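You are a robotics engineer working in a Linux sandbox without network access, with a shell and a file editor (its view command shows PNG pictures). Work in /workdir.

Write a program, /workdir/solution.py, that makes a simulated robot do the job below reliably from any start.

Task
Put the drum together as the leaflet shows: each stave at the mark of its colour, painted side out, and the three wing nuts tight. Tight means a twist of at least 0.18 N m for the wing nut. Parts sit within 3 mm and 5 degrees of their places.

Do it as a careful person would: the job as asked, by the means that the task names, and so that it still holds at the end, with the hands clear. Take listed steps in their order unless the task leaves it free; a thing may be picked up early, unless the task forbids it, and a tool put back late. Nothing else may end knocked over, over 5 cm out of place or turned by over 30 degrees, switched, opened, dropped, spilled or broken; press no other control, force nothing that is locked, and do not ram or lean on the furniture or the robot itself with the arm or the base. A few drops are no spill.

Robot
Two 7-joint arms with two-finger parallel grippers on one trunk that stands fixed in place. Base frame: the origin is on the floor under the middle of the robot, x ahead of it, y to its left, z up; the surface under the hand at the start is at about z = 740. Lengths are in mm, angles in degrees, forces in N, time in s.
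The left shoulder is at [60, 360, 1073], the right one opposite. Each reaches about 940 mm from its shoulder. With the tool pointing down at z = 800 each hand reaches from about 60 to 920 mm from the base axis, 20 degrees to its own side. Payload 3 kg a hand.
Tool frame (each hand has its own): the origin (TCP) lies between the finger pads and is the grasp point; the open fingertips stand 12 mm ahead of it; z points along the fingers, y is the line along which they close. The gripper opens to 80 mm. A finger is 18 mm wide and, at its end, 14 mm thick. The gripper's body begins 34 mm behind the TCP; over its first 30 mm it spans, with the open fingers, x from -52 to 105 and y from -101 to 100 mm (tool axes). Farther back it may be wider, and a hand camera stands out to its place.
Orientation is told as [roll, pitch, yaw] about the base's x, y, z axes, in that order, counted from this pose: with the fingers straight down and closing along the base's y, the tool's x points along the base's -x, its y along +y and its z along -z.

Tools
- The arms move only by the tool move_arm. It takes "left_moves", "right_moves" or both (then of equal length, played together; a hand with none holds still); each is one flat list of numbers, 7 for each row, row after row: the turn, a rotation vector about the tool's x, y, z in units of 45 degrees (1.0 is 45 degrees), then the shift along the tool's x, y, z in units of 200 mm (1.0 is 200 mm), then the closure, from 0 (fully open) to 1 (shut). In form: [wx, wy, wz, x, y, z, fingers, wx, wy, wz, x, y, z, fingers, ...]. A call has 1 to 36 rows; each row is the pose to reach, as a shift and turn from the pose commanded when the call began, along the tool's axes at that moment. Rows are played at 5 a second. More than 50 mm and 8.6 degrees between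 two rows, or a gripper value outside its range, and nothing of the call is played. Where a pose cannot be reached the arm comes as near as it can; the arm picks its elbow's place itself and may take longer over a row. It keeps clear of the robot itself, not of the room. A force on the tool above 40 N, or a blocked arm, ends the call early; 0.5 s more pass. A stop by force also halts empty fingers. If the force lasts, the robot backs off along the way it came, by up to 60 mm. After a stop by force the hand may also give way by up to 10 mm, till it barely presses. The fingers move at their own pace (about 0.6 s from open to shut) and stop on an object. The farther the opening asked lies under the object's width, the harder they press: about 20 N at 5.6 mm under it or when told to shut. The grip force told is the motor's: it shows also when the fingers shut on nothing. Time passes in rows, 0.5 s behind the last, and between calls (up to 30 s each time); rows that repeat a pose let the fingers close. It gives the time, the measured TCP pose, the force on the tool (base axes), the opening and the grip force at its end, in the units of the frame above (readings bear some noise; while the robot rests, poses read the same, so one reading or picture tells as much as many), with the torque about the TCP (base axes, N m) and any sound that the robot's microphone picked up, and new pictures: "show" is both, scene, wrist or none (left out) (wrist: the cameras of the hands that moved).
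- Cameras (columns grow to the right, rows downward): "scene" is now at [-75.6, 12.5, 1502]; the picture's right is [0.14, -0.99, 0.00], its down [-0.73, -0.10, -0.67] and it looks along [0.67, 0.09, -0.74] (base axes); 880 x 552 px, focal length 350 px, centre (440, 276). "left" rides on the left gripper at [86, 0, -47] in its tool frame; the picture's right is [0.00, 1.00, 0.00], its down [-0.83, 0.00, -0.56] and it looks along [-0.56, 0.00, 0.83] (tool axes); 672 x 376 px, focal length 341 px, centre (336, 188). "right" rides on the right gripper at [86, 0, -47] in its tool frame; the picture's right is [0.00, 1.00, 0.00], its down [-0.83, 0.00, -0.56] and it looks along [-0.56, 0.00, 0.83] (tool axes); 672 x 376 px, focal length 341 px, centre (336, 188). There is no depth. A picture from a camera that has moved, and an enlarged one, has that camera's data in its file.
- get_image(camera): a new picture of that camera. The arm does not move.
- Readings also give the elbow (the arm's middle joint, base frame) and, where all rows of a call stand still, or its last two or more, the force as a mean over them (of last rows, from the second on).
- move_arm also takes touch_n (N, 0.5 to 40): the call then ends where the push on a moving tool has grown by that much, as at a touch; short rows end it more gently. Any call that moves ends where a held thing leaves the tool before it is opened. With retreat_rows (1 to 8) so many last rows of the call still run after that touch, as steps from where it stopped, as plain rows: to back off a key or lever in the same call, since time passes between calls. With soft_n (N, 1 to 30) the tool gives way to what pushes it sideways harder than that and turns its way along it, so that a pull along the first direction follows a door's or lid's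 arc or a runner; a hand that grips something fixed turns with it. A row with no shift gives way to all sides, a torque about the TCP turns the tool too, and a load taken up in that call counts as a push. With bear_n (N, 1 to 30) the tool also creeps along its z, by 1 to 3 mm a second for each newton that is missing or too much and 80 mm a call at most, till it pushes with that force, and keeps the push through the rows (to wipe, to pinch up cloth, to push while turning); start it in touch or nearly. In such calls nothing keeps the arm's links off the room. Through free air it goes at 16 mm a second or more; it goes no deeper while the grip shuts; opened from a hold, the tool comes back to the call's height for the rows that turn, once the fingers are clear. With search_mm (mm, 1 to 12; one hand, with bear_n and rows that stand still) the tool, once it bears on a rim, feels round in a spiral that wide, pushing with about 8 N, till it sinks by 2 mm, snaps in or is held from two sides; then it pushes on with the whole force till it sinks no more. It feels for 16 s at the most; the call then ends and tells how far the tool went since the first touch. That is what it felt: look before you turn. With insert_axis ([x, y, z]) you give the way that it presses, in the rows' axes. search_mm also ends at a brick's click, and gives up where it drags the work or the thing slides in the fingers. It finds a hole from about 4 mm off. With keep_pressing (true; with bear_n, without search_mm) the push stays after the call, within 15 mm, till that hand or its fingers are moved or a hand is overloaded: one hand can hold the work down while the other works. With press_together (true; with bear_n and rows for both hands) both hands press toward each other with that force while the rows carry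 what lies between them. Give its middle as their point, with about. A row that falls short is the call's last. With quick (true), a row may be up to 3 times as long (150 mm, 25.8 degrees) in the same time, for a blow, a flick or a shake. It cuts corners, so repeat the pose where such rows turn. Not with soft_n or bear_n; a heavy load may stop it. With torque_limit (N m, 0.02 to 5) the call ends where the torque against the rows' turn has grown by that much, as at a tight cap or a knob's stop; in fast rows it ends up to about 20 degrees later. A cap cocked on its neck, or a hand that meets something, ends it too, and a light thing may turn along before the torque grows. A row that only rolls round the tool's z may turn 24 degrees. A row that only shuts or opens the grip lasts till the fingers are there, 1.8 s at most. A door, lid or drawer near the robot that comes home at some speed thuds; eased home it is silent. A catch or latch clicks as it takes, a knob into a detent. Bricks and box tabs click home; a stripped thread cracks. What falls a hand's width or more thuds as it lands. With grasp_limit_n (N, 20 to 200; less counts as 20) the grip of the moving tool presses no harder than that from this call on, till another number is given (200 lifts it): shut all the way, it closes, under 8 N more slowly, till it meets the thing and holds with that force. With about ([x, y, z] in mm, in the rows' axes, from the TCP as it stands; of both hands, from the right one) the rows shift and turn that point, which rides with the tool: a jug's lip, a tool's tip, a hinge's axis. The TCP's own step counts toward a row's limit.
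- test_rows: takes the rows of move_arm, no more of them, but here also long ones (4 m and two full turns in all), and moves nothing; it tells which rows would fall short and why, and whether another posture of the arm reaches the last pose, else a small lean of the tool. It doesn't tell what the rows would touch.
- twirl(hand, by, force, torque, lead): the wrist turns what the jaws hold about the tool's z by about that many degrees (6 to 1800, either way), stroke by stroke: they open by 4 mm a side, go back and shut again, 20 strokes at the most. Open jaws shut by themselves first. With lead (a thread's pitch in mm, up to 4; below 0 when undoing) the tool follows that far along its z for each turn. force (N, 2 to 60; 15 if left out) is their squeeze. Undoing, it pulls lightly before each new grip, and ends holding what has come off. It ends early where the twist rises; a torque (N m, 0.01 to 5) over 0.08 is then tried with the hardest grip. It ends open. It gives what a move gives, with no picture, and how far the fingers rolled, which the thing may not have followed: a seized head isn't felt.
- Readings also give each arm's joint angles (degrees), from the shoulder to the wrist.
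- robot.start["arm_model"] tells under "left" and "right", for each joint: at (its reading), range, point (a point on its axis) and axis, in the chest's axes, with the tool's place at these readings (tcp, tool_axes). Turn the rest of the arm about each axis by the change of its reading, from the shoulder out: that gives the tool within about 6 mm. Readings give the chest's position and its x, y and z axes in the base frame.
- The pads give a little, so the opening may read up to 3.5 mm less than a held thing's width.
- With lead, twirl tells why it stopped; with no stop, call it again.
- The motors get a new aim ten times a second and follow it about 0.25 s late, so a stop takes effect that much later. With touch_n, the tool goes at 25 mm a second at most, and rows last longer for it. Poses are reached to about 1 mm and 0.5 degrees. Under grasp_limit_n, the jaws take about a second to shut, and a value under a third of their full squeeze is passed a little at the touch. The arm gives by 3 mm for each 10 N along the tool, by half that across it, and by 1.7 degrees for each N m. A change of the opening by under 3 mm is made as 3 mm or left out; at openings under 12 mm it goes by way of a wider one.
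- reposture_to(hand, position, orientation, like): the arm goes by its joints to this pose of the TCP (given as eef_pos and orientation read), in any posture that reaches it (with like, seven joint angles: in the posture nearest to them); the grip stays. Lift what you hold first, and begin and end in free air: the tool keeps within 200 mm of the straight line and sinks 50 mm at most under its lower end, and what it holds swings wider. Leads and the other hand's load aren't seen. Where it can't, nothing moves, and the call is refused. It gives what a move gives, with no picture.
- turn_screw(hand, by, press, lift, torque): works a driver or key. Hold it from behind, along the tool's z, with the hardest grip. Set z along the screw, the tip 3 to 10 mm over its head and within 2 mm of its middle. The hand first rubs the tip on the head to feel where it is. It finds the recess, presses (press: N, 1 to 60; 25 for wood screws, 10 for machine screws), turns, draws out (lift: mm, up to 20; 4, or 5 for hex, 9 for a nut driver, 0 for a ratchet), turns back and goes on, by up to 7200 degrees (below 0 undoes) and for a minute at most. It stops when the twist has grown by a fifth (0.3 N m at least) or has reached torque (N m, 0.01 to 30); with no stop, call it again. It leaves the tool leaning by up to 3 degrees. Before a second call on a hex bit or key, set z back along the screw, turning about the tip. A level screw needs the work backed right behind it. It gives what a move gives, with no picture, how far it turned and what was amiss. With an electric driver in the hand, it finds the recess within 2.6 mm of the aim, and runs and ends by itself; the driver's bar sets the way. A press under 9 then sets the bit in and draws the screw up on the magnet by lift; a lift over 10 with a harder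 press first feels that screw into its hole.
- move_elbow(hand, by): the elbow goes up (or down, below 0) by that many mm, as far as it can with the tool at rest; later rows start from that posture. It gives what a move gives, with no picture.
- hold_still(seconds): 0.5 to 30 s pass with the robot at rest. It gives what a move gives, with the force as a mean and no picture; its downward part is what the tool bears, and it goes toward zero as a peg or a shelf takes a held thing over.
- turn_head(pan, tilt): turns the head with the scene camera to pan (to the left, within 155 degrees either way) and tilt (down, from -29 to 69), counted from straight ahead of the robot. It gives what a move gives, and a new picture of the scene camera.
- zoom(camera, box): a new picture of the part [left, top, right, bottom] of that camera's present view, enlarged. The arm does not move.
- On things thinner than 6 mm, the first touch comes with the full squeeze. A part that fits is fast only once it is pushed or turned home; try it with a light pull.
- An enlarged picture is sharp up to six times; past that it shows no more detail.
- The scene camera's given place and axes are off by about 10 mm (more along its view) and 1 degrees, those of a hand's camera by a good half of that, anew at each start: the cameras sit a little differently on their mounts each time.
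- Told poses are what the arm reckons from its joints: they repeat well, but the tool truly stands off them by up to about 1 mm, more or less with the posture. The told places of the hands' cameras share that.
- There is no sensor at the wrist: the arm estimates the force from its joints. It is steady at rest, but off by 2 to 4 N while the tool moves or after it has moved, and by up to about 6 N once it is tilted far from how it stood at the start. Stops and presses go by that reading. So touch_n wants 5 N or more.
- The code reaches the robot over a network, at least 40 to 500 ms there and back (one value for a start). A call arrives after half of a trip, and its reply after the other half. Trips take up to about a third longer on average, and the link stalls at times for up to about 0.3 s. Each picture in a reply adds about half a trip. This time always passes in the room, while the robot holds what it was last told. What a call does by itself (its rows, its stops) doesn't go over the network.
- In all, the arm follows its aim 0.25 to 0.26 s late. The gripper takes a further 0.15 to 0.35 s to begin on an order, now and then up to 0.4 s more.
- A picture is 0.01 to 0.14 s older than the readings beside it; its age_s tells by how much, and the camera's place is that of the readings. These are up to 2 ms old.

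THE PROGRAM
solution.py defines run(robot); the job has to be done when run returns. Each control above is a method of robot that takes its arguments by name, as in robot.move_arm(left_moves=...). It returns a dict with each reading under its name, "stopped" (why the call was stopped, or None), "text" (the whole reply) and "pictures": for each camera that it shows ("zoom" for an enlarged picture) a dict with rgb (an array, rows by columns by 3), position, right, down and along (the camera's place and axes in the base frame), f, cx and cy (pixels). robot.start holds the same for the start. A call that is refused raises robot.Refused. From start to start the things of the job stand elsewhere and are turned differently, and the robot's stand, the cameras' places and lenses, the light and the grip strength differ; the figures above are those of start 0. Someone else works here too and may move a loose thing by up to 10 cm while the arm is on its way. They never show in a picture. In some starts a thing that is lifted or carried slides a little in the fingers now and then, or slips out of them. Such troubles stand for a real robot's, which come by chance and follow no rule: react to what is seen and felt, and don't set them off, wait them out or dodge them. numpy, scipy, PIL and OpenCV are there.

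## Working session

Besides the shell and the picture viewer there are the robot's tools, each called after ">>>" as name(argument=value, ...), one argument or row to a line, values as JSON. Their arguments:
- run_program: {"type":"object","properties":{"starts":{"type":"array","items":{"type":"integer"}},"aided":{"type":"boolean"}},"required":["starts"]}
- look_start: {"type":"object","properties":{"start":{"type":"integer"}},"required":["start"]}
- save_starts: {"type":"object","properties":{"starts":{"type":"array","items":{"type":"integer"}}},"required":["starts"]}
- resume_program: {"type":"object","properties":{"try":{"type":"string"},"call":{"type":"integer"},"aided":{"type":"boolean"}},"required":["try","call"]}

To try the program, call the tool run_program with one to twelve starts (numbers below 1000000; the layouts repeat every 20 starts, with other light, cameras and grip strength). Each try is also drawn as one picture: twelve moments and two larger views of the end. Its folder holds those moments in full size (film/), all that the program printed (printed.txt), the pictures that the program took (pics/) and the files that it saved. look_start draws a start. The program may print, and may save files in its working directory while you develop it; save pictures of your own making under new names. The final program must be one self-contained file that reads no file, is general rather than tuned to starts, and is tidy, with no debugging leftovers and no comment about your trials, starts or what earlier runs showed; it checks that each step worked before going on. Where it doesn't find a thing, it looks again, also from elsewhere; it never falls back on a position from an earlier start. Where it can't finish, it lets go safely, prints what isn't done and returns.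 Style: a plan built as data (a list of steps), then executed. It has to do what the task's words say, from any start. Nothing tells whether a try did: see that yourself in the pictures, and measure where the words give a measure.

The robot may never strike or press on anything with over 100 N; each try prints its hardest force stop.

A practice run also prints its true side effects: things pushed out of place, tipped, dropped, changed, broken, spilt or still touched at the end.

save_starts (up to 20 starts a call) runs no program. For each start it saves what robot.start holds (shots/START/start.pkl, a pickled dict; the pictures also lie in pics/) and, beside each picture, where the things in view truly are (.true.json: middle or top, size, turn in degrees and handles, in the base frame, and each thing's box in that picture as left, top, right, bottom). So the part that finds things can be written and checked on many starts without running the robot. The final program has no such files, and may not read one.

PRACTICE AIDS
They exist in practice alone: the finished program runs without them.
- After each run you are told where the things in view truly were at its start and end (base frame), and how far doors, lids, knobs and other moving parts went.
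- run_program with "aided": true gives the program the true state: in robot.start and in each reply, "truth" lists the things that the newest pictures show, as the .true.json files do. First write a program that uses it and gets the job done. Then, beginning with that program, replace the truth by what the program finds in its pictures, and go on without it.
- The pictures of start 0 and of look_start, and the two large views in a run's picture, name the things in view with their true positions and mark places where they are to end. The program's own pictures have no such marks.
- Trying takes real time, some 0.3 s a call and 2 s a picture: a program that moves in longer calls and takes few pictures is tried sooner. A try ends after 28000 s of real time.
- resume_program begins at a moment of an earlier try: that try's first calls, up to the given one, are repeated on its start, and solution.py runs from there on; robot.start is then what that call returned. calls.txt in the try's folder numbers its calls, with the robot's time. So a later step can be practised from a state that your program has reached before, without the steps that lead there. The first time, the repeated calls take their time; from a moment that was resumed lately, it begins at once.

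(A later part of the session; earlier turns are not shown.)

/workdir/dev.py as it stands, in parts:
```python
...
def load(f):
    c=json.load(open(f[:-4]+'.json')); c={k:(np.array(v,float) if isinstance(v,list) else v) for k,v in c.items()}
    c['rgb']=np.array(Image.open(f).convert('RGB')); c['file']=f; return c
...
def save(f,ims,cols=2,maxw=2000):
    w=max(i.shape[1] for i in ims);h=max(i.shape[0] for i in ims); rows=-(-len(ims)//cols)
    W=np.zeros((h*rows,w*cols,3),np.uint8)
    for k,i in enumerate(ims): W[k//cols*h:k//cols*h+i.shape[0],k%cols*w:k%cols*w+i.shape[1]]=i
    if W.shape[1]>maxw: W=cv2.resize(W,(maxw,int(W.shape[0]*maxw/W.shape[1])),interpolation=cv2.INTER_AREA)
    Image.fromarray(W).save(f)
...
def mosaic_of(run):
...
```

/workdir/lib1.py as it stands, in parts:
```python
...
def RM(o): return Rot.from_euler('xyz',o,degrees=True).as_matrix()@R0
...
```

View /workdir/v/a.png

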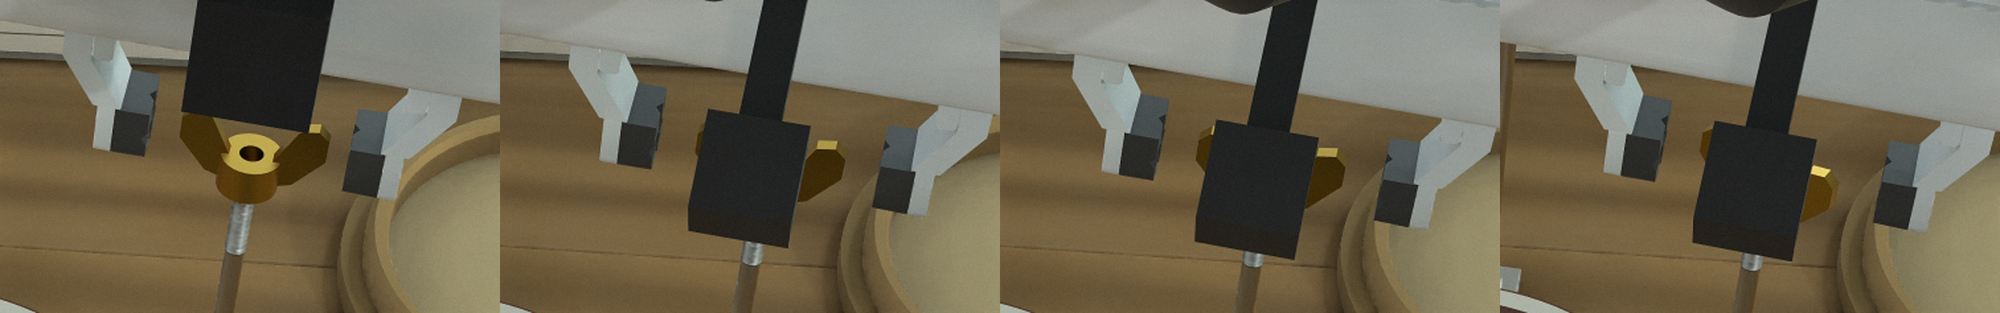

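```bash
cd /workdir; python - <<'E'
from dev import *
from lib1 import RM
ims=[]
for s in range(20):
    S=pickle.load(open(f'shots/{s}/start.pkl','rb')); o=''
    for h in('left','right'):
        c=S['pictures'][h]; R=RM(S[h+'_orientation']); p=np.array(S[h+'_eef_pos'])
        a=R.T@c['along']; r=R.T@c['right']
        o+=f" {(R.T@(c['position']-p)).round(1)} {np.degrees(np.arctan2(-a[0],a[2])):.1f} {a[1]:.3f} f{c['f']:.0f} |"
        ims.append(c['rgb'][256:,90:582])
    if s<6: print(s,o,S['pictures']['scene']['f'])
save('v/a.png',ims,4)
E
```

```text
0  [ 85.9   0.2 -47.3] 34.3 0.000 f341 | [ 85.9  -0.4 -47.3] 34.2 0.001 f341 | 350.4
1  [ 85.4  -0.2 -47.1] 34.2 -0.001 f341 | [ 85.7   0.1 -47.1] 34.2 -0.002 f341 | 440.5
2  [ 86.4   0.2 -47.5] 34.2 -0.000 f341 | [ 85.9   0.  -47. ] 34.2 -0.001 f341 | 441.7
3  [ 86.   -0.4 -47.1] 34.2 0.002 f341 | [ 85.5   0.  -47.3] 34.2 0.001 f341 | 359.5
4  [ 86.1   0.6 -47.1] 34.1 0.001 f341 | [ 86.   -0.3 -47.2] 34.1 0.001 f341 | 368.0
5  [ 85.6   0.2 -47.3] 34.2 -0.001 f341 | [ 85.5   0.3 -47.1] 34.2 -0.001 f341 | 416.6
```

View /workdir/v/a.png

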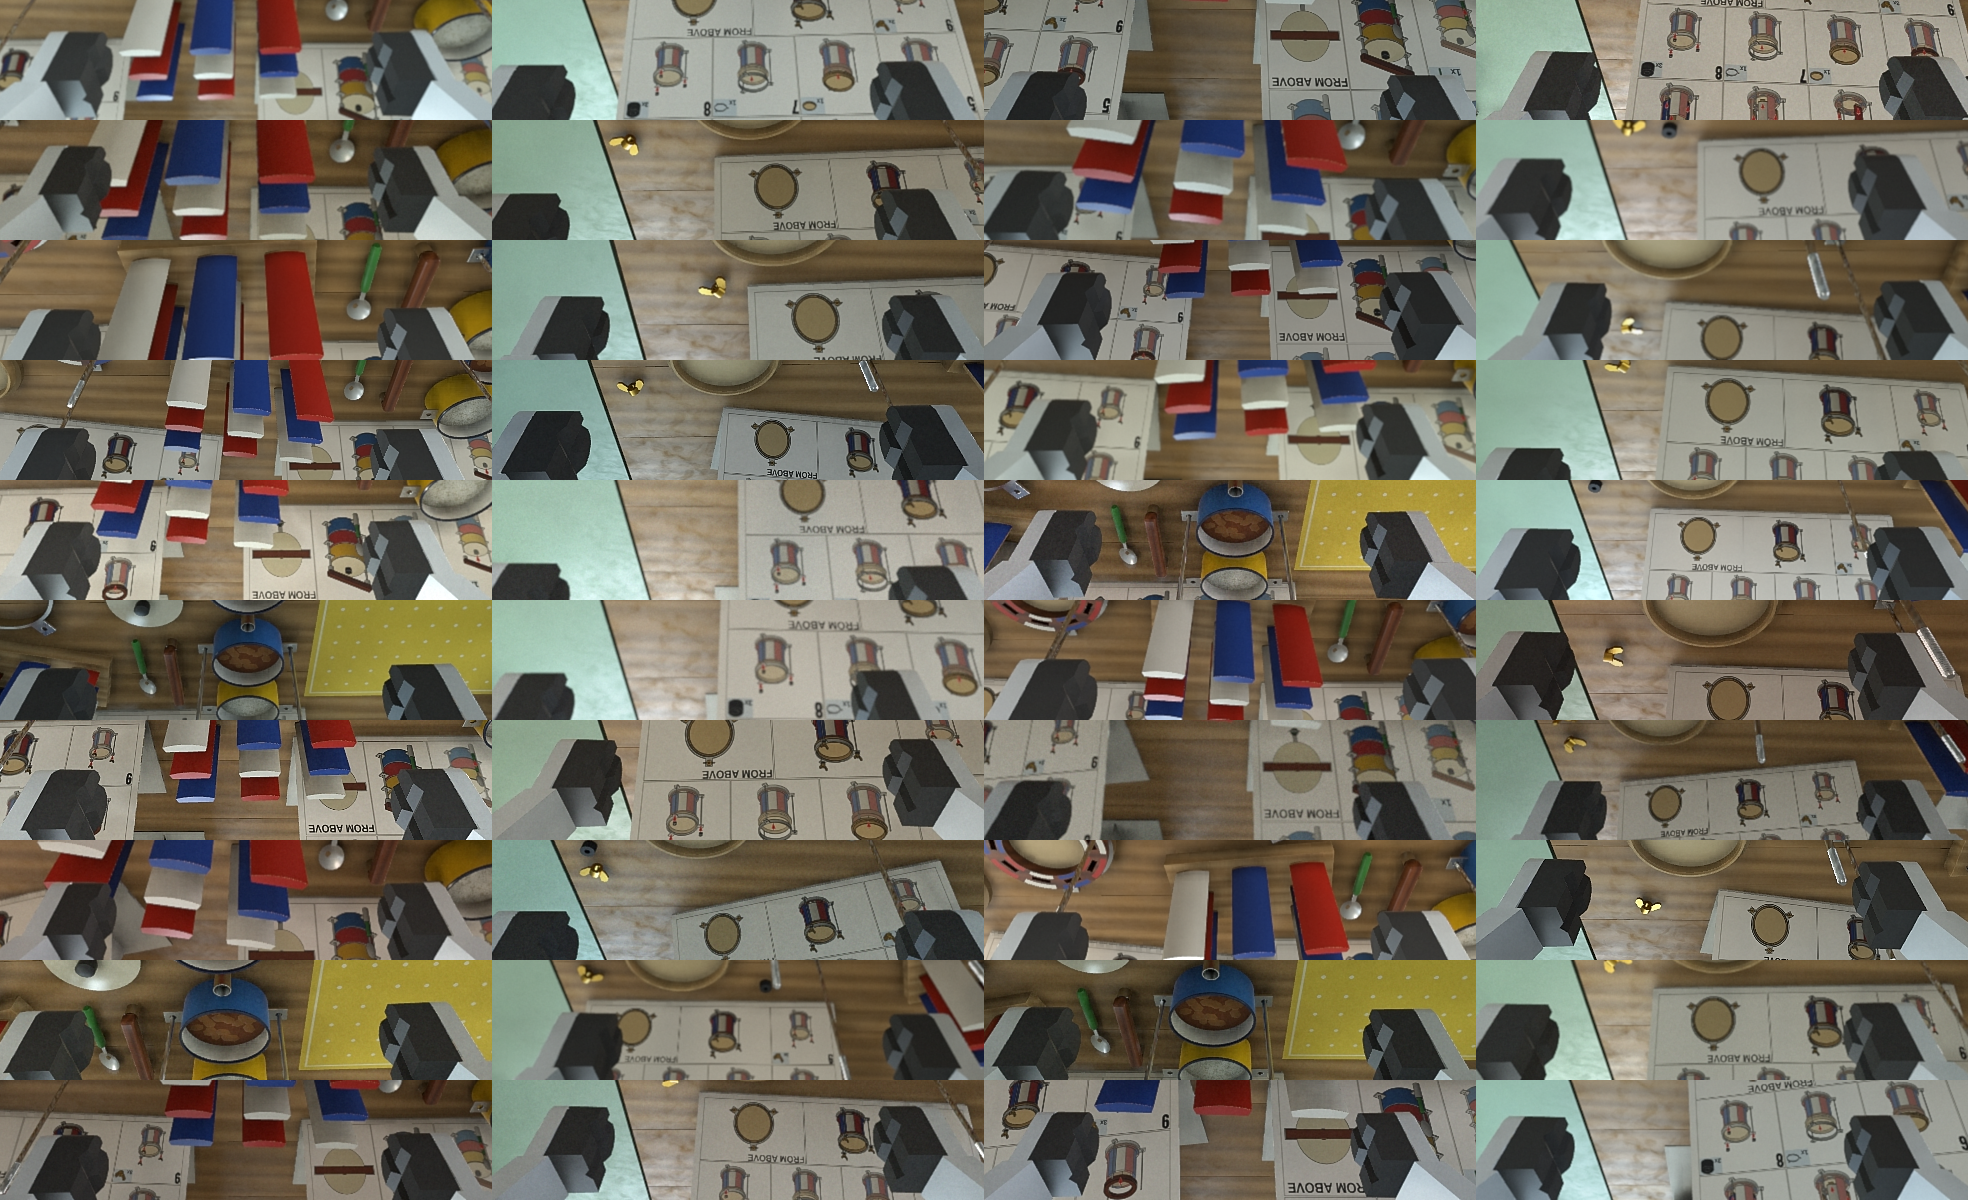

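```bash
cd /workdir; ls; cat lib1.py; cat dev.py
```

```text
ba0.py
ba1.py
ba2.py
dev.py
g1.py
g2.py
g3.py
g4.py
g5.py
g6.py
he0.npy
he1.npy
lib0.py
lib1.py
mont.py
pics
runs
shots
solution.py
start0
tl.py
tools_show.py
trk.py
v
import numpy as np, time, pickle
from scipy.spatial.transform import Rotation as Rot
R0=np.diag([-1.,1,-1]); UP=np.array([0,0,1.])
SH={'left':np.array([60,360,1073.]),'right':np.array([60,-360,1073.])}
def rv(v): return Rot.from_rotvec(v,degrees=True).as_matrix()
def RM(o): return Rot.from_euler('xyz',o,degrees=True).as_matrix()@R0
def down(yaw=0,pitch=0,roll=0): return Rot.from_euler('z',yaw,degrees=True).as_matrix()@Rot.from_euler('xy',[roll,pitch],degrees=True).as_matrix()@R0
def split(h,p,R):
    z=R[:,2]; ax=np.cross(-UP,z); n=np.linalg.norm(ax)
    sw=ax/n*np.degrees(np.arctan2(n,-z[2])) if n>1e-9 else np.zeros(3)
    T=rv(sw).T@R@R0; tw=np.degrees(np.arctan2(T[1,0],T[0,0]))
    d=p-207*z-SH[h]; mid=np.degrees(np.arctan2(d[1],d[0]))+(-45 if h=='left' else 45)
    return sw,mid+(tw-mid+180)%360-180
def reach(h,p,R):
    d=np.array(p)-207*R[:,2]-SH[h]; a=d@R[:,2]
    return np.hypot(a,np.linalg.norm(d-a*R[:,2])-88)
class B:
    def __init__(s,robot):
        s.r=robot; s.last=robot.start; s.g={h:1-s.last[h+'_gripper_width']/80 if s.last[h+'_gripper_force']<3 else 1 for h in('left','right')}
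        s.g={h:min(1,max(0,v)) for h,v in s.g.items()}
        s.cmd={h:s.pose(h) for h in SH}; s.log=open('log.txt','w')
    def pose(s,h): return np.array(s.last[h+'_eef_pos']),RM(s.last[h+'_orientation'])
    def rep(s,h,tag=''):
        l=s.last; s.log.write(l['text']+'\n\n'); s.log.flush()
        ex=[x for x in l['text'].split('\n') if not any(k in x for k in('clock','_eef_pos','_orientation','_contact_f','_moment','_gripper_','_joint an','_elbow','chest ','head pan','joints allow'))]
        print(tag,h,'t',l['clock'],'at',l[h+'_eef_pos'],l[h+'_orientation'],'F',l[h+'_contact_force'],'M',l[h+'_moment'],'w',l[h+'_gripper_width'],l[h+'_gripper_force'],'q',np.round(l[h+'_joint angles']).astype(int).tolist(),ex)
    def go(s,h,p=None,R=None,w=None,step=40,astep=8,hold=0,strict=True,**kw):
        p0,Ra=s.cmd[h]
        p=p0 if p is None else np.array(p,float); R=Ra if R is None else R
        if w is not None: s.g[h]=float(np.clip(1-w/80,0,1))
        s0,t0=split(h,p0,Ra); s1,t1=split(h,p,R)
        n=max(1,int(np.ceil(max(np.linalg.norm(p-p0)/step,np.hypot(np.linalg.norm(s1-s0),t1-t0)/astep))))
        P=[(p0+(p-p0)*i/n,rv(s0+(s1-s0)*i/n)@down(t0+(t1-t0)*i/n)) for i in list(range(1,n+1))+[n]*hold]
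        while P:
            k=len(P) if len(P)<=36 and abs(t1-t0)<170 else min(20,len(P))
            ch,P=P[:k],P[k:]; p0,Ra=s.cmd[h]; rows=[]
            for q,Q in ch: rows+=list(Rot.from_matrix(Ra.T@Q).as_rotvec(degrees=True)/45)+list(Ra.T@(q-p0)/200)+[s.g[h]]
            s.last=s.r.move_arm(**{h+'_moves':[float(x) for x in rows]},**kw); s.cmd[h]=ch[-1]
            s.rep(h,str(p.round(1)))
            bad=s.last['stopped'] or 'out of reach' in s.last['text']
            if bad or 'bear_n' in kw or 'soft_n' in kw: s.cmd[h]=s.pose(h)
            if bad:
                if strict and 'touch_n' not in kw and 'torque_limit' not in kw and 'bear_n' not in kw: raise RuntimeError('fell short')
                break
        return s.last
    def still(s,h,t=0.5):
        s.last=s.r.hold_still(seconds=t); s.rep(h,'still'); return s.last
def proj(c,P):
    d=np.array(P,float)-c['position']; z=d@np.array(c['along'])
    return np.stack([c['cx']+c['f']*(d@np.array(c['right']))/z,c['cy']+c['f']*(d@np.array(c['down']))/z],-1)
CAMP=np.array([86.,0,-47]); CAMA=np.array([-0.5616,0,0.8274])
def viewpose(P,dist,yaw,pitch=0,roll=0):
    R=down(yaw,pitch,roll)
    return np.array(P,float)-R@(CAMP+CAMA*dist),R
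def zoomat(robot,h,c,P,k):
    u,v=proj(c,P); w=c['cx']/k; hh=c['cy']/k
    u=np.clip(u,w,2*c['cx']-w); v=np.clip(v,hh,2*c['cy']-hh)
    return robot.zoom(camera=h,box=[float(u-w),float(v-hh),float(u+w),float(v+hh)])['pictures']['zoom']
def pic(robot,h): return robot.get_image(camera=h)['pictures'][h]
def pol(r,a,z=0): return np.array([r*np.cos(np.radians(a)),r*np.sin(np.radians(a)),z])
def exact(b,h,p,R,**kw):
    b.go(h,p,R,hold=2,**kw)
    for _ in range(2):
        q,Q=b.pose(h); e=np.array(p)-q; E=R@Q.T
        if np.linalg.norm(e)<.25: break
        b.go(h,b.cmd[h][0]+e,E@b.cmd[h][1],hold=2)
def rel(b,h,d,**kw): return b.go(h,b.cmd[h][0]+np.array(d,float),**kw)
def okyaw(h,p,yaw):
    R=down(yaw); t=split(h,p,R)[1]; d=p-SH[h]; a=np.degrees(np.arctan2(d[1],d[0])); return abs(t-a-(-45 if h=='left' else 45))
def frame(ax,lean):
    ax=np.array(ax,float); z=-(np.cos(np.radians(lean))*UP+np.sin(np.radians(lean))*ax); x=ax*np.cos(np.radians(lean))-UP*np.sin(np.radians(lean))
    return np.stack([x,np.cross(z,x),z],1)
def truth(r,name):
    T=r.get('truth') or []
    if isinstance(T,dict): T=T.get('things',T)
    print([ (t['centre'],t['tilt'],t['yaw']) for t in T if name in t['name']])
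import numpy as np, cv2, json, glob, pickle
from PIL import Image
from scipy.spatial.transform import Rotation as Rot
from scipy.optimize import least_squares
from scipy import ndimage as ndi
def load(f):
    c=json.load(open(f[:-4]+'.json')); c={k:(np.array(v,float) if isinstance(v,list) else v) for k,v in c.items()}
    c['rgb']=np.array(Image.open(f).convert('RGB')); c['file']=f; return c
def axes(c):
    A=np.stack([c['right'],c['down'],c['along']],1); u,_,v=np.linalg.svd(A); return u@v
def fix(c,e):
    A=axes(c); d=dict(c); d['position']=c['position']+A@e[:3]; A=A@Rot.from_rotvec(e[3:6],degrees=True).as_matrix()
    d['right'],d['down'],d['along']=A.T; return d
def proj(c,P):
    d=np.array(P,float)-c['position']; z=d@c['along']
    return np.stack([c['cx']+c['f']*(d@c['right'])/z,c['cy']+c['f']*(d@c['down'])/z],-1)
def ray(c,uv):
    uv=np.array(uv,float); return c['along']+(uv[...,:1]-c['cx'])/c['f']*c['right']+(uv[...,1:]-c['cy'])/c['f']*c['down']
def onz(c,uv,z):
    d=ray(c,uv); return c['position']+d*((z-c['position'][2])/d[...,2:])
def samp(c,uv):
    uv=(uv-0.5).astype(np.float32); return cv2.remap(c['rgb'],uv[...,0],uv[...,1],cv2.INTER_LINEAR)
def rect(c,O,ex,ey,w,h,s,grid=None):
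    a,b=np.meshgrid((np.arange(int(2*w*s))+.5)/s-w,h-(np.arange(int(2*h*s))+.5)/s)
    P=np.array(O,float)+a[...,None]*np.array(ex,float)+b[...,None]*np.array(ey,float)
    im=samp(c,proj(c,P))
    if grid:
        ov=im.copy()
        for g in np.arange(-(w//grid)*grid,w,grid):
            x=int((g+w)*s); cv2.line(ov,(x,0),(x,im.shape[0]),(0,255,255),1); cv2.putText(im,f'{g:g}',(x+2,12),0,.4,(255,255,255))
        for g in np.arange(-(h//grid)*grid,h,grid):
            y=int((h-g)*s); cv2.line(ov,(0,y),(im.shape[1],y),(0,255,255),1); cv2.putText(im,f'{g:g}',(2,y-2),0,.4,(255,255,255))
        im=cv2.addWeighted(im,.75,ov,.25,0)
    return im
def save(f,ims,cols=2,maxw=2000):
    w=max(i.shape[1] for i in ims);h=max(i.shape[0] for i in ims); rows=-(-len(ims)//cols)
    W=np.zeros((h*rows,w*cols,3),np.uint8)
    for k,i in enumerate(ims): W[k//cols*h:k//cols*h+i.shape[0],k%cols*w:k%cols*w+i.shape[1]]=i
    if W.shape[1]>maxw: W=cv2.resize(W,(maxw,int(W.shape[0]*maxw/W.shape[1])),interpolation=cv2.INTER_AREA)
    Image.fromarray(W).save(f)
def tri(cs,uvs):
    A=np.zeros((3,3));b=np.zeros(3)
    for c,uv in zip(cs,uvs):
        d=ray(c,uv); d/=np.linalg.norm(d); M=np.eye(3)-np.outer(d,d); A+=M; b+=M@c['position']
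    return np.linalg.solve(A,b)
def mosaic_of(run):
    fs=sorted(glob.glob(run+'/pics/*.png')); Z=[]
    for f in fs:
        if 'zoom' in f: Z.append(load(f))
        elif Z: break
    cx=max(z['cx'] for z in Z); cy=max(z['cy'] for z in Z)
    W=int(round(cx-min(z['cx'] for z in Z)))+880; H=int(round(cy-min(z['cy'] for z in Z)))+552
    im=np.zeros((H,W,3),np.uint8)
    for z in Z:
        x=int(round(cx-z['cx'])); y=int(round(cy-z['cy'])); im[y:y+552,x:x+880]=z['rgb']
    c=dict(Z[0]); c.update(rgb=im,cx=cx,cy=cy); return c
```

```bash
cd /workdir; cat trk.py; cat mont.py; cat tl.py; python tl.py; cat solution.py
```

```text
from dev import *
def rv(v): return Rot.from_rotvec(v,degrees=True).as_matrix()
def rz(a): return rv([0,0,a])
def pol(r,a,z):
    a=np.radians(a); return np.stack(np.broadcast_arrays(r*np.cos(a),r*np.sin(a),z*1.0),-1)
def arc(r,z,a0=0,a1=360,n=72):
    a=a0+(np.arange(n)+.5)/n*(a1-a0); return pol(r,a,z),pol(1,a+90,0)
def seg(a,b,n,m=0.1):
    a,b=np.array(a,float),np.array(b,float); t=np.linspace(m,1-m,n)[:,None] if n>1 else np.array([[.5]])
    return a+(b-a)*t,np.tile((b-a)/np.linalg.norm(b-a),(n,1))
def cat(L): return np.concatenate([l[0] for l in L]),np.concatenate([l[1] for l in L])
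def cands(c,P,T,L,K=3,sig=1.0):
    uv=proj(c,P); t=proj(c,P+T*.05)-uv; t/=np.linalg.norm(t,axis=1,keepdims=True)+1e-12; n=np.stack([t[:,1],-t[:,0]],1)
    s=np.arange(-L-4,L+4.1,.5); im=c.setdefault('fl',c['rgb'].astype(np.float32))
    pr=0
    for k in(-2,-1,0,1,2):
        q=(uv[:,None]+s[:,None]*n[:,None]+k*t[:,None]-.5).astype(np.float32); pr=pr+cv2.remap(im,q[...,0],q[...,1],cv2.INTER_LINEAR,borderMode=cv2.BORDER_REPLICATE)/5
    g=np.linalg.norm(ndi.gaussian_filter1d(pr,sig*2,axis=1,order=1,mode='nearest'),axis=2)*2
    pk=np.zeros_like(g); pk[:,1:-1]=np.where((g[:,1:-1]>g[:,:-2])&(g[:,1:-1]>=g[:,2:]),g[:,1:-1],0); pk[:,abs(s)>L]=0
    i=np.argsort(-pk,1)[:,:K]; r=np.arange(len(P))[:,None]; i=np.clip(i,1,len(s)-2)
    a,b,d=g[r,i-1],g[r,i],g[r,i+1]; off=s[i]+.25*(a-d)/np.minimum(a-2*b+d,-1e-6)
    h,w=im.shape[:2]; ok=(uv[:,0]>3)&(uv[:,0]<w-3)&(uv[:,1]>3)&(uv[:,1]<h-3)&((P-c['position'])@c['along']>5)
    return uv,n,off,pk[r,i]*ok[:,None]
def gfit(x0,sd,fn,nv,Ls=(8,4,2,2),minstr=1.5,verbose=True):
    """fn(x,k)->(cam,P,T,mask)"""
    x=np.array(x0,float); sd=np.array(sd,float)
    for L in Ls:
        D=[]
        for k in range(nv):
            c,P,T,m=fn(x,k); uv,n,off,st=cands(c,P,T,L)
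            sc=st*np.exp(-.5*(off/(L*.6))**2); j=sc.argmax(1); r=np.arange(len(P))
            ok=(st[r,j]>minstr)&m; D.append((ok,(uv+n*off[r,j][:,None])[ok],n[ok]))
        def res(y):
            o=[]
            for k in range(nv):
                c,P,T,m=fn(y,k); ok,uv,n=D[k]; o.append(((proj(c,P[ok])-uv)*n).sum(1))
            return np.concatenate(o+[(y-x0)/sd*.3])
        s=least_squares(res,x,loss='cauchy',f_scale=max(.3,L/8),x_scale=np.minimum(sd,1),max_nfev=12); x=s.x
        if verbose: print(L,len(s.fun),np.median(abs(s.fun)).round(3),[round(float(np.median(abs(f))),2) for f in np.split(s.fun,np.cumsum([d[0].sum() for d in D]))[:-1] if len(f)])
    return x,np.sqrt(np.diag(np.linalg.pinv(s.jac.T@s.jac)))*.5
def draw(c,P,m=None,s=2,col=(0,255,0)):
    im=cv2.resize(c['rgb'],None,fx=s,fy=s,interpolation=cv2.INTER_CUBIC)
    for u in proj(c,P if m is None else P[m]):
        if np.all(abs(u)<5000): cv2.circle(im,tuple(np.round((u*s-.5)*16).astype(int)),16,col,-1,cv2.LINE_AA,4)
    return im
import sys
from PIL import Image
out=sys.argv[1]; cols=int(sys.argv[2]); fs=sys.argv[3:]
ims=[Image.open(f).convert('RGB') for f in fs]
w=max(i.width for i in ims);h=max(i.height for i in ims)
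rows=(len(ims)+cols-1)//cols
W=Image.new('RGB',(w*cols,h*rows))
for i,im in enumerate(ims): W.paste(im,((i%cols)*w,(i//cols)*h))
if W.width>2000: W=W.resize((2000,int(W.height*2000/W.width)),Image.LANCZOS)
W.save(out)
import json,glob,numpy as np,pickle
for s in range(20):
    T={}
    for f in glob.glob(f'shots/{s}/pics/*.true.json'):
        for t in json.load(open(f))['things']:
            T[(t['name'],tuple(t['centre']))]=t
    st=[t for t in T.values() if 'stave' in t['name']]
    o=f'{s}: '
    for t in T.values():
        if 'stave' in t['name']: continue
        o+=f"{t['name'].split()[-1]}({t['centre'][0]:.0f},{t['centre'][1]:.0f}"+(f",{t['yaw']:.0f}" if t['name'] in('drum base','tension hoop') else '')+') '
    c=np.mean([t['centre'] for t in st],0)
    S=pickle.load(open(f'shots/{s}/start.pkl','rb'))
    print(o,'rack',len(st),c[:2].round(),st[0]['yaw'],'z',st[0]['foot_top_z'])
print(S.keys()); print(S['text']); print(S['arm_model'])
0: base(644,5,-90) ring(538,-213) head(754,-229) hoop(544,267,-60) buffer(421,-178) buffer(482,12) buffer(474,-97)  rack 9 [757. 255.] -89.0 z [748.0, 880.0]
1: base(598,55,-90) ring(477,-169) head(675,-150) hoop(483,324,-90) buffer(482,-291) buffer(401,-306) buffer(523,-333)  rack 9 [678. 305.] -92.0 z [748.0, 880.0]
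2: base(644,5,-90) ring(509,-199) head(725,-200) hoop(551,268,-65) buffer(689,-379) buffer(619,-331) buffer(459,31)  rack 9 [710. 263.] -88.0 z [748.0, 880.0]
3: base(644,5,-90) ring(536,-221) head(725,-200) hoop(544,266,-60) buffer(461,-354) buffer(419,-262) buffer(853,-296)  rack 9 [704. 264.] -100.0 z [748.0, 880.0]
4: base(576,108,4) ring(513,-131) head(709,-111) hoop(508,364,5) buffer(483,-259) buffer(527,-274) buffer(597,-264)  rack 9 [709. 350.] -86.0 z [748.0, 880.0]
5: base(644,5,-90) ring(525,-210) head(712,-200) hoop(544,266,-60) buffer(506,-331) buffer(583,-322) buffer(571,-361)  rack 9 [764. 280.] -87.0 z [748.0, 880.0]
6: base(594,155,-90) ring(481,-42) head(675,-50) hoop(494,416,-60) buffer(368,-99) buffer(529,-175) buffer(485,-177)  rack 9 [663. 400.] -99.0 z [748.0, 880.0]
7: base(634,9,-88) ring(528,-200) head(723,-208) hoop(537,289,-93) buffer(702,-336) buffer(762,-326) buffer(455,-342)  rack 9 [742. 279.] -84.0 z [748.0, 880.0]
8: base(644,5,-90) ring(535,-199) head(725,-200) hoop(544,267,-60) buffer(537,-321) buffer(483,-360) buffer(696,-384)  rack 9 [729. 257.] -97.0 z [748.0, 880.0]
9: base(583,109,-92) ring(457,-108) head(675,-100) hoop(494,366,-60) buffer(535,-236) buffer(736,-260) buffer(466,-258)  rack 9 [680. 353.] -98.0 z [748.0, 880.0]
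10: base(654,110,-89) ring(529,-94) head(729,-98) hoop(544,366,-60) buffer(448,24) buffer(475,-234) buffer(624,-242)  rack 9 [740. 362.] -105.0 z [748.0, 880.0]
11: base(694,55,-90) ring(574,-151) head(769,-155) hoop(594,316,-60) buffer(495,-294) buffer(579,-275) buffer(622,-272)  rack 9 [750. 309.] -97.0 z [748.0, 880.0]
12: base(594,55,-90) ring(475,-160) head(675,-150) hoop(483,300,91) buffer(514,-318) buffer(365,-231) buffer(633,-308)  rack 9 [736. 305.] -88.0 z [748.0, 880.0]
13: base(488,62,90) ring(461,-153) head(661,-154) hoop(494,316,-60) buffer(504,-306) buffer(390,-299) buffer(445,-311)  rack 9 [652. 321.] -96.0 z [748.0, 880.0]
14: base(644,5,-90) ring(534,-195) head(725,-200) hoop(544,267,-60) buffer(545,-354) buffer(454,7) buffer(798,-351)  rack 9 [694. 265.] -103.0 z [748.0, 880.0]
15: base(644,105,-90) ring(534,-104) head(722,-104) hoop(540,362,-59) buffer(532,-219) buffer(516,65) buffer(422,-204)  rack 9 [718. 376.] -84.0 z [748.0, 880.0]
16: base(594,55,-90) ring(418,-203) head(675,-150) hoop(494,316,-60) buffer(454,52) buffer(559,-214) buffer(758,-14)  rack 9 [687. 314.] -73.0 z [748.0, 880.0]
17: base(594,55,-90) ring(458,-157) head(672,-159) hoop(494,317,-60) buffer(391,5) buffer(394,47) buffer(396,-312)  rack 9 [711. 320.] -76.0 z [748.0, 880.0]
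18: base(644,105,-90) ring(533,-101) head(725,-100) hoop(544,366,-60) buffer(535,-237) buffer(437,-247) buffer(486,-223)  rack 9 [700. 346.] -92.0 z [748.0, 880.0]
19: base(594,55,-90) ring(453,-211) head(675,-150) hoop(494,316,-60) buffer(388,-80) buffer(418,21) buffer(597,-305)  rack 9 [693. 310.] -92.0 z [748.0, 880.0]
dict_keys(['stopped', 'text', 'clock', 'left_eef_pos', 'left_orientation', 'left_contact_force', 'left_moment', 'left_gripper_width', 'left_gripper_force', 'left_joint angles', 'left_elbow', 'right_eef_pos', 'right_orientation', 'right_contact_force', 'right_moment', 'right_gripper_width', 'right_gripper_force', 'right_joint angles', 'right_elbow', 'chest position', 'chest axes', 'head pan, tilt', 'pictures', 'arm_model'])
clock: 0.0
left_eef_pos: [610.1, 313.3, 1007.0]
left_orientation: [0.0, -0.1, 0.0]
left_contact_force: [0.0, 0.0, 0.0]
left_moment: [0.0, 0.0, 0.0]
left_gripper_width: 80.1
left_gripper_force: 0.0
left_joint angles: [5.1, 4.7, -0.2, 122.6, 0.0, 52.5, 4.9]
left_elbow: [168.2, 351.0, 1381.0]
right_eef_pos: [641.9, -118.2, 1074.5]
right_orientation: [0.1, -0.1, -0.1]
right_contact_force: [0.0, 0.0, 0.0]
right_moment: [0.0, 0.0, 0.0]
right_gripper_width: 80.1
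right_gripper_force: 0.2
right_joint angles: [17.2, 14.2, 5.9, 99.5, -1.5, 66.3, 23.7]
right_elbow: [206.9, -306.0, 1359.0]
chest position: [0.2, -0.0, 1072.9]
chest axes: [[1.0, 0.0, 0.0], [0.0, 1.0, 0.0], [0.0, 0.0, 1.0]]
head pan, tilt: [11.1, 49.7]
{'left': {'at': [5.07, 4.73, -0.21, 122.62, 0.01, 52.55, 4.9], 'range': [[-164.0, 164.0], [-99.0, 99.0], [-164.0, 164.0], [6.0, 174.0], [-164.0, 164.0], [-33.0, 179.0], [-209.0, 119.0]], 'point': [[60.0, 360.0, 0.0], [60.0, 360.0, 0.0], [85.9, 357.7, 314.9], [167.9, 350.7, 308.1], [521.9, 320.7, 140.8], [521.9, 320.7, 140.8], [609.8, 313.2, 33.9]], 'axis': [[0.0, 0.0, -1.0], [0.0884, 0.9961, 0.0], [-0.0821, 0.0073, -0.9966], [0.0848, 0.9964, 0.0003], [-0.7921, 0.0672, 0.6066], [0.0846, 0.9964, 0.0001], [-0.0019, 0.0, 1.0]], 'slides': [False, False, False, False, False, False, False], 'tcp': [610.0, 313.2, -66.1], 'tool_axes': [[-1.0, -0.0008, -0.0019], [-0.0008, 1.0, 0.0], [0.0019, 0.0, -1.0]]}, 'right': {'at': [17.19, 14.15, 5.92, 99.5, -1.53, 66.32, 23.65], 'range': [[-164.0, 164.0], [-99.0, 99.0], [-164.0, 164.0], [6.0, 174.0], [-164.0, 164.0], [-33.0, 179.0], [-209.0, 119.0]], 'point': [[60.0, -360.0, 0.0], [60.0, -360.0, 0.0], [133.8, -337.2, 306.4], [207.3, -305.5, 286.4], [561.0, -153.7, 208.4], [561.0, -153.7, 208.4], [641.9, -118.4, 101.5]], 'axis': [[0.0, 0.0, 1.0], [-0.2955, 0.9553, 0.0], [0.2335, 0.0722, 0.9697], [-0.3895, 0.9207, 0.0252], [0.8401, 0.3664, -0.3999], [-0.3994, 0.9168, 0.0008], [0.0013, 0.0014, -1.0]], 'slides': [False, False, False, False, False, False, False], 'tcp': [642.0, -118.3, 1.5], 'tool_axes': [[-1.0, 0.0019, -0.0013], [0.0019, 1.0, 0.0014], [0.0013, 0.0014, -1.0]]}}
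import numpy as np, time, pickle
from scipy.spatial.transform import Rotation as Rot
R0=np.diag([-1.,1,-1]); UP=np.array([0,0,1.])
SH={'left':np.array([60,360,1073.]),'right':np.array([60,-360,1073.])}
def rv(v): return Rot.from_rotvec(v,degrees=True).as_matrix()
def RM(o): return Rot.from_euler('xyz',o,degrees=True).as_matrix()@R0
def down(yaw=0,pitch=0,roll=0): return Rot.from_euler('z',yaw,degrees=True).as_matrix()@Rot.from_euler('xy',[roll,pitch],degrees=True).as_matrix()@R0
def split(h,p,R):
    z=R[:,2]; ax=np.cross(-UP,z); n=np.linalg.norm(ax)
    sw=ax/n*np.degrees(np.arctan2(n,-z[2])) if n>1e-9 else np.zeros(3)
    T=rv(sw).T@R@R0; tw=np.degrees(np.arctan2(T[1,0],T[0,0]))
    d=p-207*z-SH[h]; mid=np.degrees(np.arctan2(d[1],d[0]))+(-45 if h=='left' else 45)
    return sw,mid+(tw-mid+180)%360-180
def reach(h,p,R):
    d=np.array(p)-207*R[:,2]-SH[h]; a=d@R[:,2]
    return np.hypot(a,np.linalg.norm(d-a*R[:,2])-88)
class B:
    def __init__(s,robot):
        s.r=robot; s.last=robot.start; s.g={h:1-s.last[h+'_gripper_width']/80 if s.last[h+'_gripper_force']<3 else 1 for h in('left','right')}
        s.g={h:min(1,max(0,v)) for h,v in s.g.items()}
        s.cmd={h:s.pose(h) for h in SH}; s.log=open('log.txt','w')
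    def pose(s,h): return np.array(s.last[h+'_eef_pos']),RM(s.last[h+'_orientation'])
    def rep(s,h,tag=''):
        l=s.last; s.log.write(l['text']+'\n\n'); s.log.flush()
        ex=[x for x in l['text'].split('\n') if not any(k in x for k in('clock','_eef_pos','_orientation','_contact_f','_moment','_gripper_','_joint an','_elbow','chest ','head pan','joints allow'))]
        print(tag,h,'t',l['clock'],'at',l[h+'_eef_pos'],l[h+'_orientation'],'F',l[h+'_contact_force'],'M',l[h+'_moment'],'w',l[h+'_gripper_width'],l[h+'_gripper_force'],'q',np.round(l[h+'_joint angles']).astype(int).tolist(),ex)
    def go(s,h,p=None,R=None,w=None,step=40,astep=8,hold=0,strict=True,**kw):
        p0,Ra=s.cmd[h]
        p=p0 if p is None else np.array(p,float); R=Ra if R is None else R
        if w is not None: s.g[h]=float(np.clip(1-w/80,0,1))
        s0,t0=split(h,p0,Ra); s1,t1=split(h,p,R)
        n=max(1,int(np.ceil(max(np.linalg.norm(p-p0)/step,np.hypot(np.linalg.norm(s1-s0),t1-t0)/astep))))
        P=[(p0+(p-p0)*i/n,rv(s0+(s1-s0)*i/n)@down(t0+(t1-t0)*i/n)) for i in list(range(1,n+1))+[n]*hold]
        while P:
            k=len(P) if len(P)<=36 and abs(t1-t0)<170 else min(20,len(P))
            ch,P=P[:k],P[k:]; p0,Ra=s.cmd[h]; rows=[]
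            for q,Q in ch: rows+=list(Rot.from_matrix(Ra.T@Q).as_rotvec(degrees=True)/45)+list(Ra.T@(q-p0)/200)+[s.g[h]]
            s.last=s.r.move_arm(**{h+'_moves':[float(x) for x in rows]},**kw); s.cmd[h]=ch[-1]
            s.rep(h,str(p.round(1)))
            bad=s.last['stopped'] or 'out of reach' in s.last['text']
            if bad or 'bear_n' in kw or 'soft_n' in kw: s.cmd[h]=s.pose(h)
            if bad:
                if strict and 'touch_n' not in kw and 'torque_limit' not in kw and 'bear_n' not in kw: raise RuntimeError('fell short')
                break
        return s.last
    def still(s,h,t=0.5):
        s.last=s.r.hold_still(seconds=t); s.rep(h,'still'); return s.last
def proj(c,P):
    d=np.array(P,float)-c['position']; z=d@np.array(c['along'])
    return np.stack([c['cx']+c['f']*(d@np.array(c['right']))/z,c['cy']+c['f']*(d@np.array(c['down']))/z],-1)
CAMP=np.array([86.,0,-47]); CAMA=np.array([-0.5616,0,0.8274])
def viewpose(P,dist,yaw,pitch=0,roll=0):
    R=down(yaw,pitch,roll)
    return np.array(P,float)-R@(CAMP+CAMA*dist),R
def zoomat(robot,h,c,P,k):
    u,v=proj(c,P); w=c['cx']/k; hh=c['cy']/k
    u=np.clip(u,w,2*c['cx']-w); v=np.clip(v,hh,2*c['cy']-hh)
    return robot.zoom(camera=h,box=[float(u-w),float(v-hh),float(u+w),float(v+hh)])['pictures']['zoom']
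def pic(robot,h): return robot.get_image(camera=h)['pictures'][h]
def pol(r,a,z=0): return np.array([r*np.cos(np.radians(a)),r*np.sin(np.radians(a)),z])
def exact(b,h,p,R,**kw):
    b.go(h,p,R,hold=2,**kw)
    for _ in range(2):
        q,Q=b.pose(h); e=np.array(p)-q; E=R@Q.T
        if np.linalg.norm(e)<.25: break
        b.go(h,b.cmd[h][0]+e,E@b.cmd[h][1],hold=2)
def rel(b,h,d,**kw): return b.go(h,b.cmd[h][0]+np.array(d,float),**kw)
def okyaw(h,p,yaw):
    R=down(yaw); t=split(h,p,R)[1]; d=p-SH[h]; a=np.degrees(np.arctan2(d[1],d[0])); return abs(t-a-(-45 if h=='left' else 45))
def frame(ax,lean):
    ax=np.array(ax,float); z=-(np.cos(np.radians(lean))*UP+np.sin(np.radians(lean))*ax); x=ax*np.cos(np.radians(lean))-UP*np.sin(np.radians(lean))
    return np.stack([x,np.cross(z,x),z],1)
def truth(r,name):
    T=r.get('truth') or []
    if isinstance(T,dict): T=T.get('things',T)
    print([ (t['centre'],t['tilt'],t['yaw']) for t in T if name in t['name']])
def run(robot):
    b=B(robot); h='right'
    b.go(h,R=down(170),astep=22,hold=1)
    c=pic(robot,'scene'); D=np.array([579.9,-79.7,942])
    zoomat(robot,'scene',c,D,14)
    for k in range(3):
        r=robot.twirl(hand=h,by=720,force=15,lead=1,torque=0.3); b.last=r; b.cmd[h]=b.pose(h); b.rep(h,'twirl')
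        zoomat(robot,'scene',c,D,14)
```

View /workdir/start0/pics/000_scene.png

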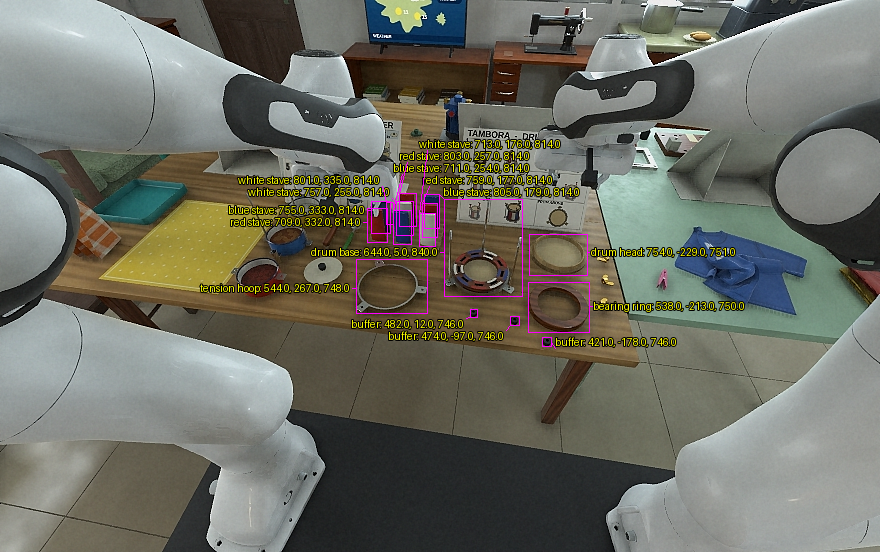

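```bash
cd /workdir; ls runs; ls runs/015_start1/pics | head -80; python -c "
from dev import *
ims=[mosaic_of(r)['rgb'] for r in ['runs/015_start1','runs/016_start7']]
print(ims[0].shape)
save('v/a.png',ims,1,2000)
"
```

```text
002_start1
003_start0
004_start0
005_start0
006_start0
007_start0
008_start0
009_start0
010_start0
011_start0
012_start0
013_start0
014_start0
015_start1
015_start2
015_start4
015_start6
016_start10
016_start11
016_start13
016_start3
016_start5
016_start7
016_start8
016_start9
017_start20
018_start20
018_start40
019_start40
020_start40
000_left.json
000_left.png
000_right.json
000_right.png
000_scene.json
000_scene.png
004_scene.json
004_scene.png
005_zoom.json
005_zoom.png
006_zoom.json
006_zoom.png
007_zoom.json
007_zoom.png
008_zoom.json
008_zoom.png
009_zoom.json
009_zoom.png
010_zoom.json
010_zoom.png
014_left.json
014_left.png
015_scene.json
015_scene.png
022_left.json
022_left.png
029_scene.json
029_scene.png
032_left.json
032_left.png
033_scene.json
033_scene.png
040_left.json
040_left.png
047_scene.json
047_scene.png
050_left.json
050_left.png
051_scene.json
051_scene.png
058_left.json
058_left.png
065_scene.json
065_scene.png
068_left.json
068_left.png
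069_scene.json
069_scene.png
076_left.json
076_left.png
083_scene.json
083_scene.png
086_left.json
086_left.png
087_scene.json
087_scene.png
094_left.json
094_left.png
101_scene.json
101_scene.png
104_left.json
104_left.png
105_scene.json
105_scene.png
112_left.json
112_left.png
119_scene.json
119_scene.png
122_left.json
122_left.png
123_scene.json
123_scene.png
130_left.json
130_left.png
137_scene.json
137_scene.png
140_left.json
140_left.png
141_scene.json
141_scene.png
(1104, 2640, 3)
```

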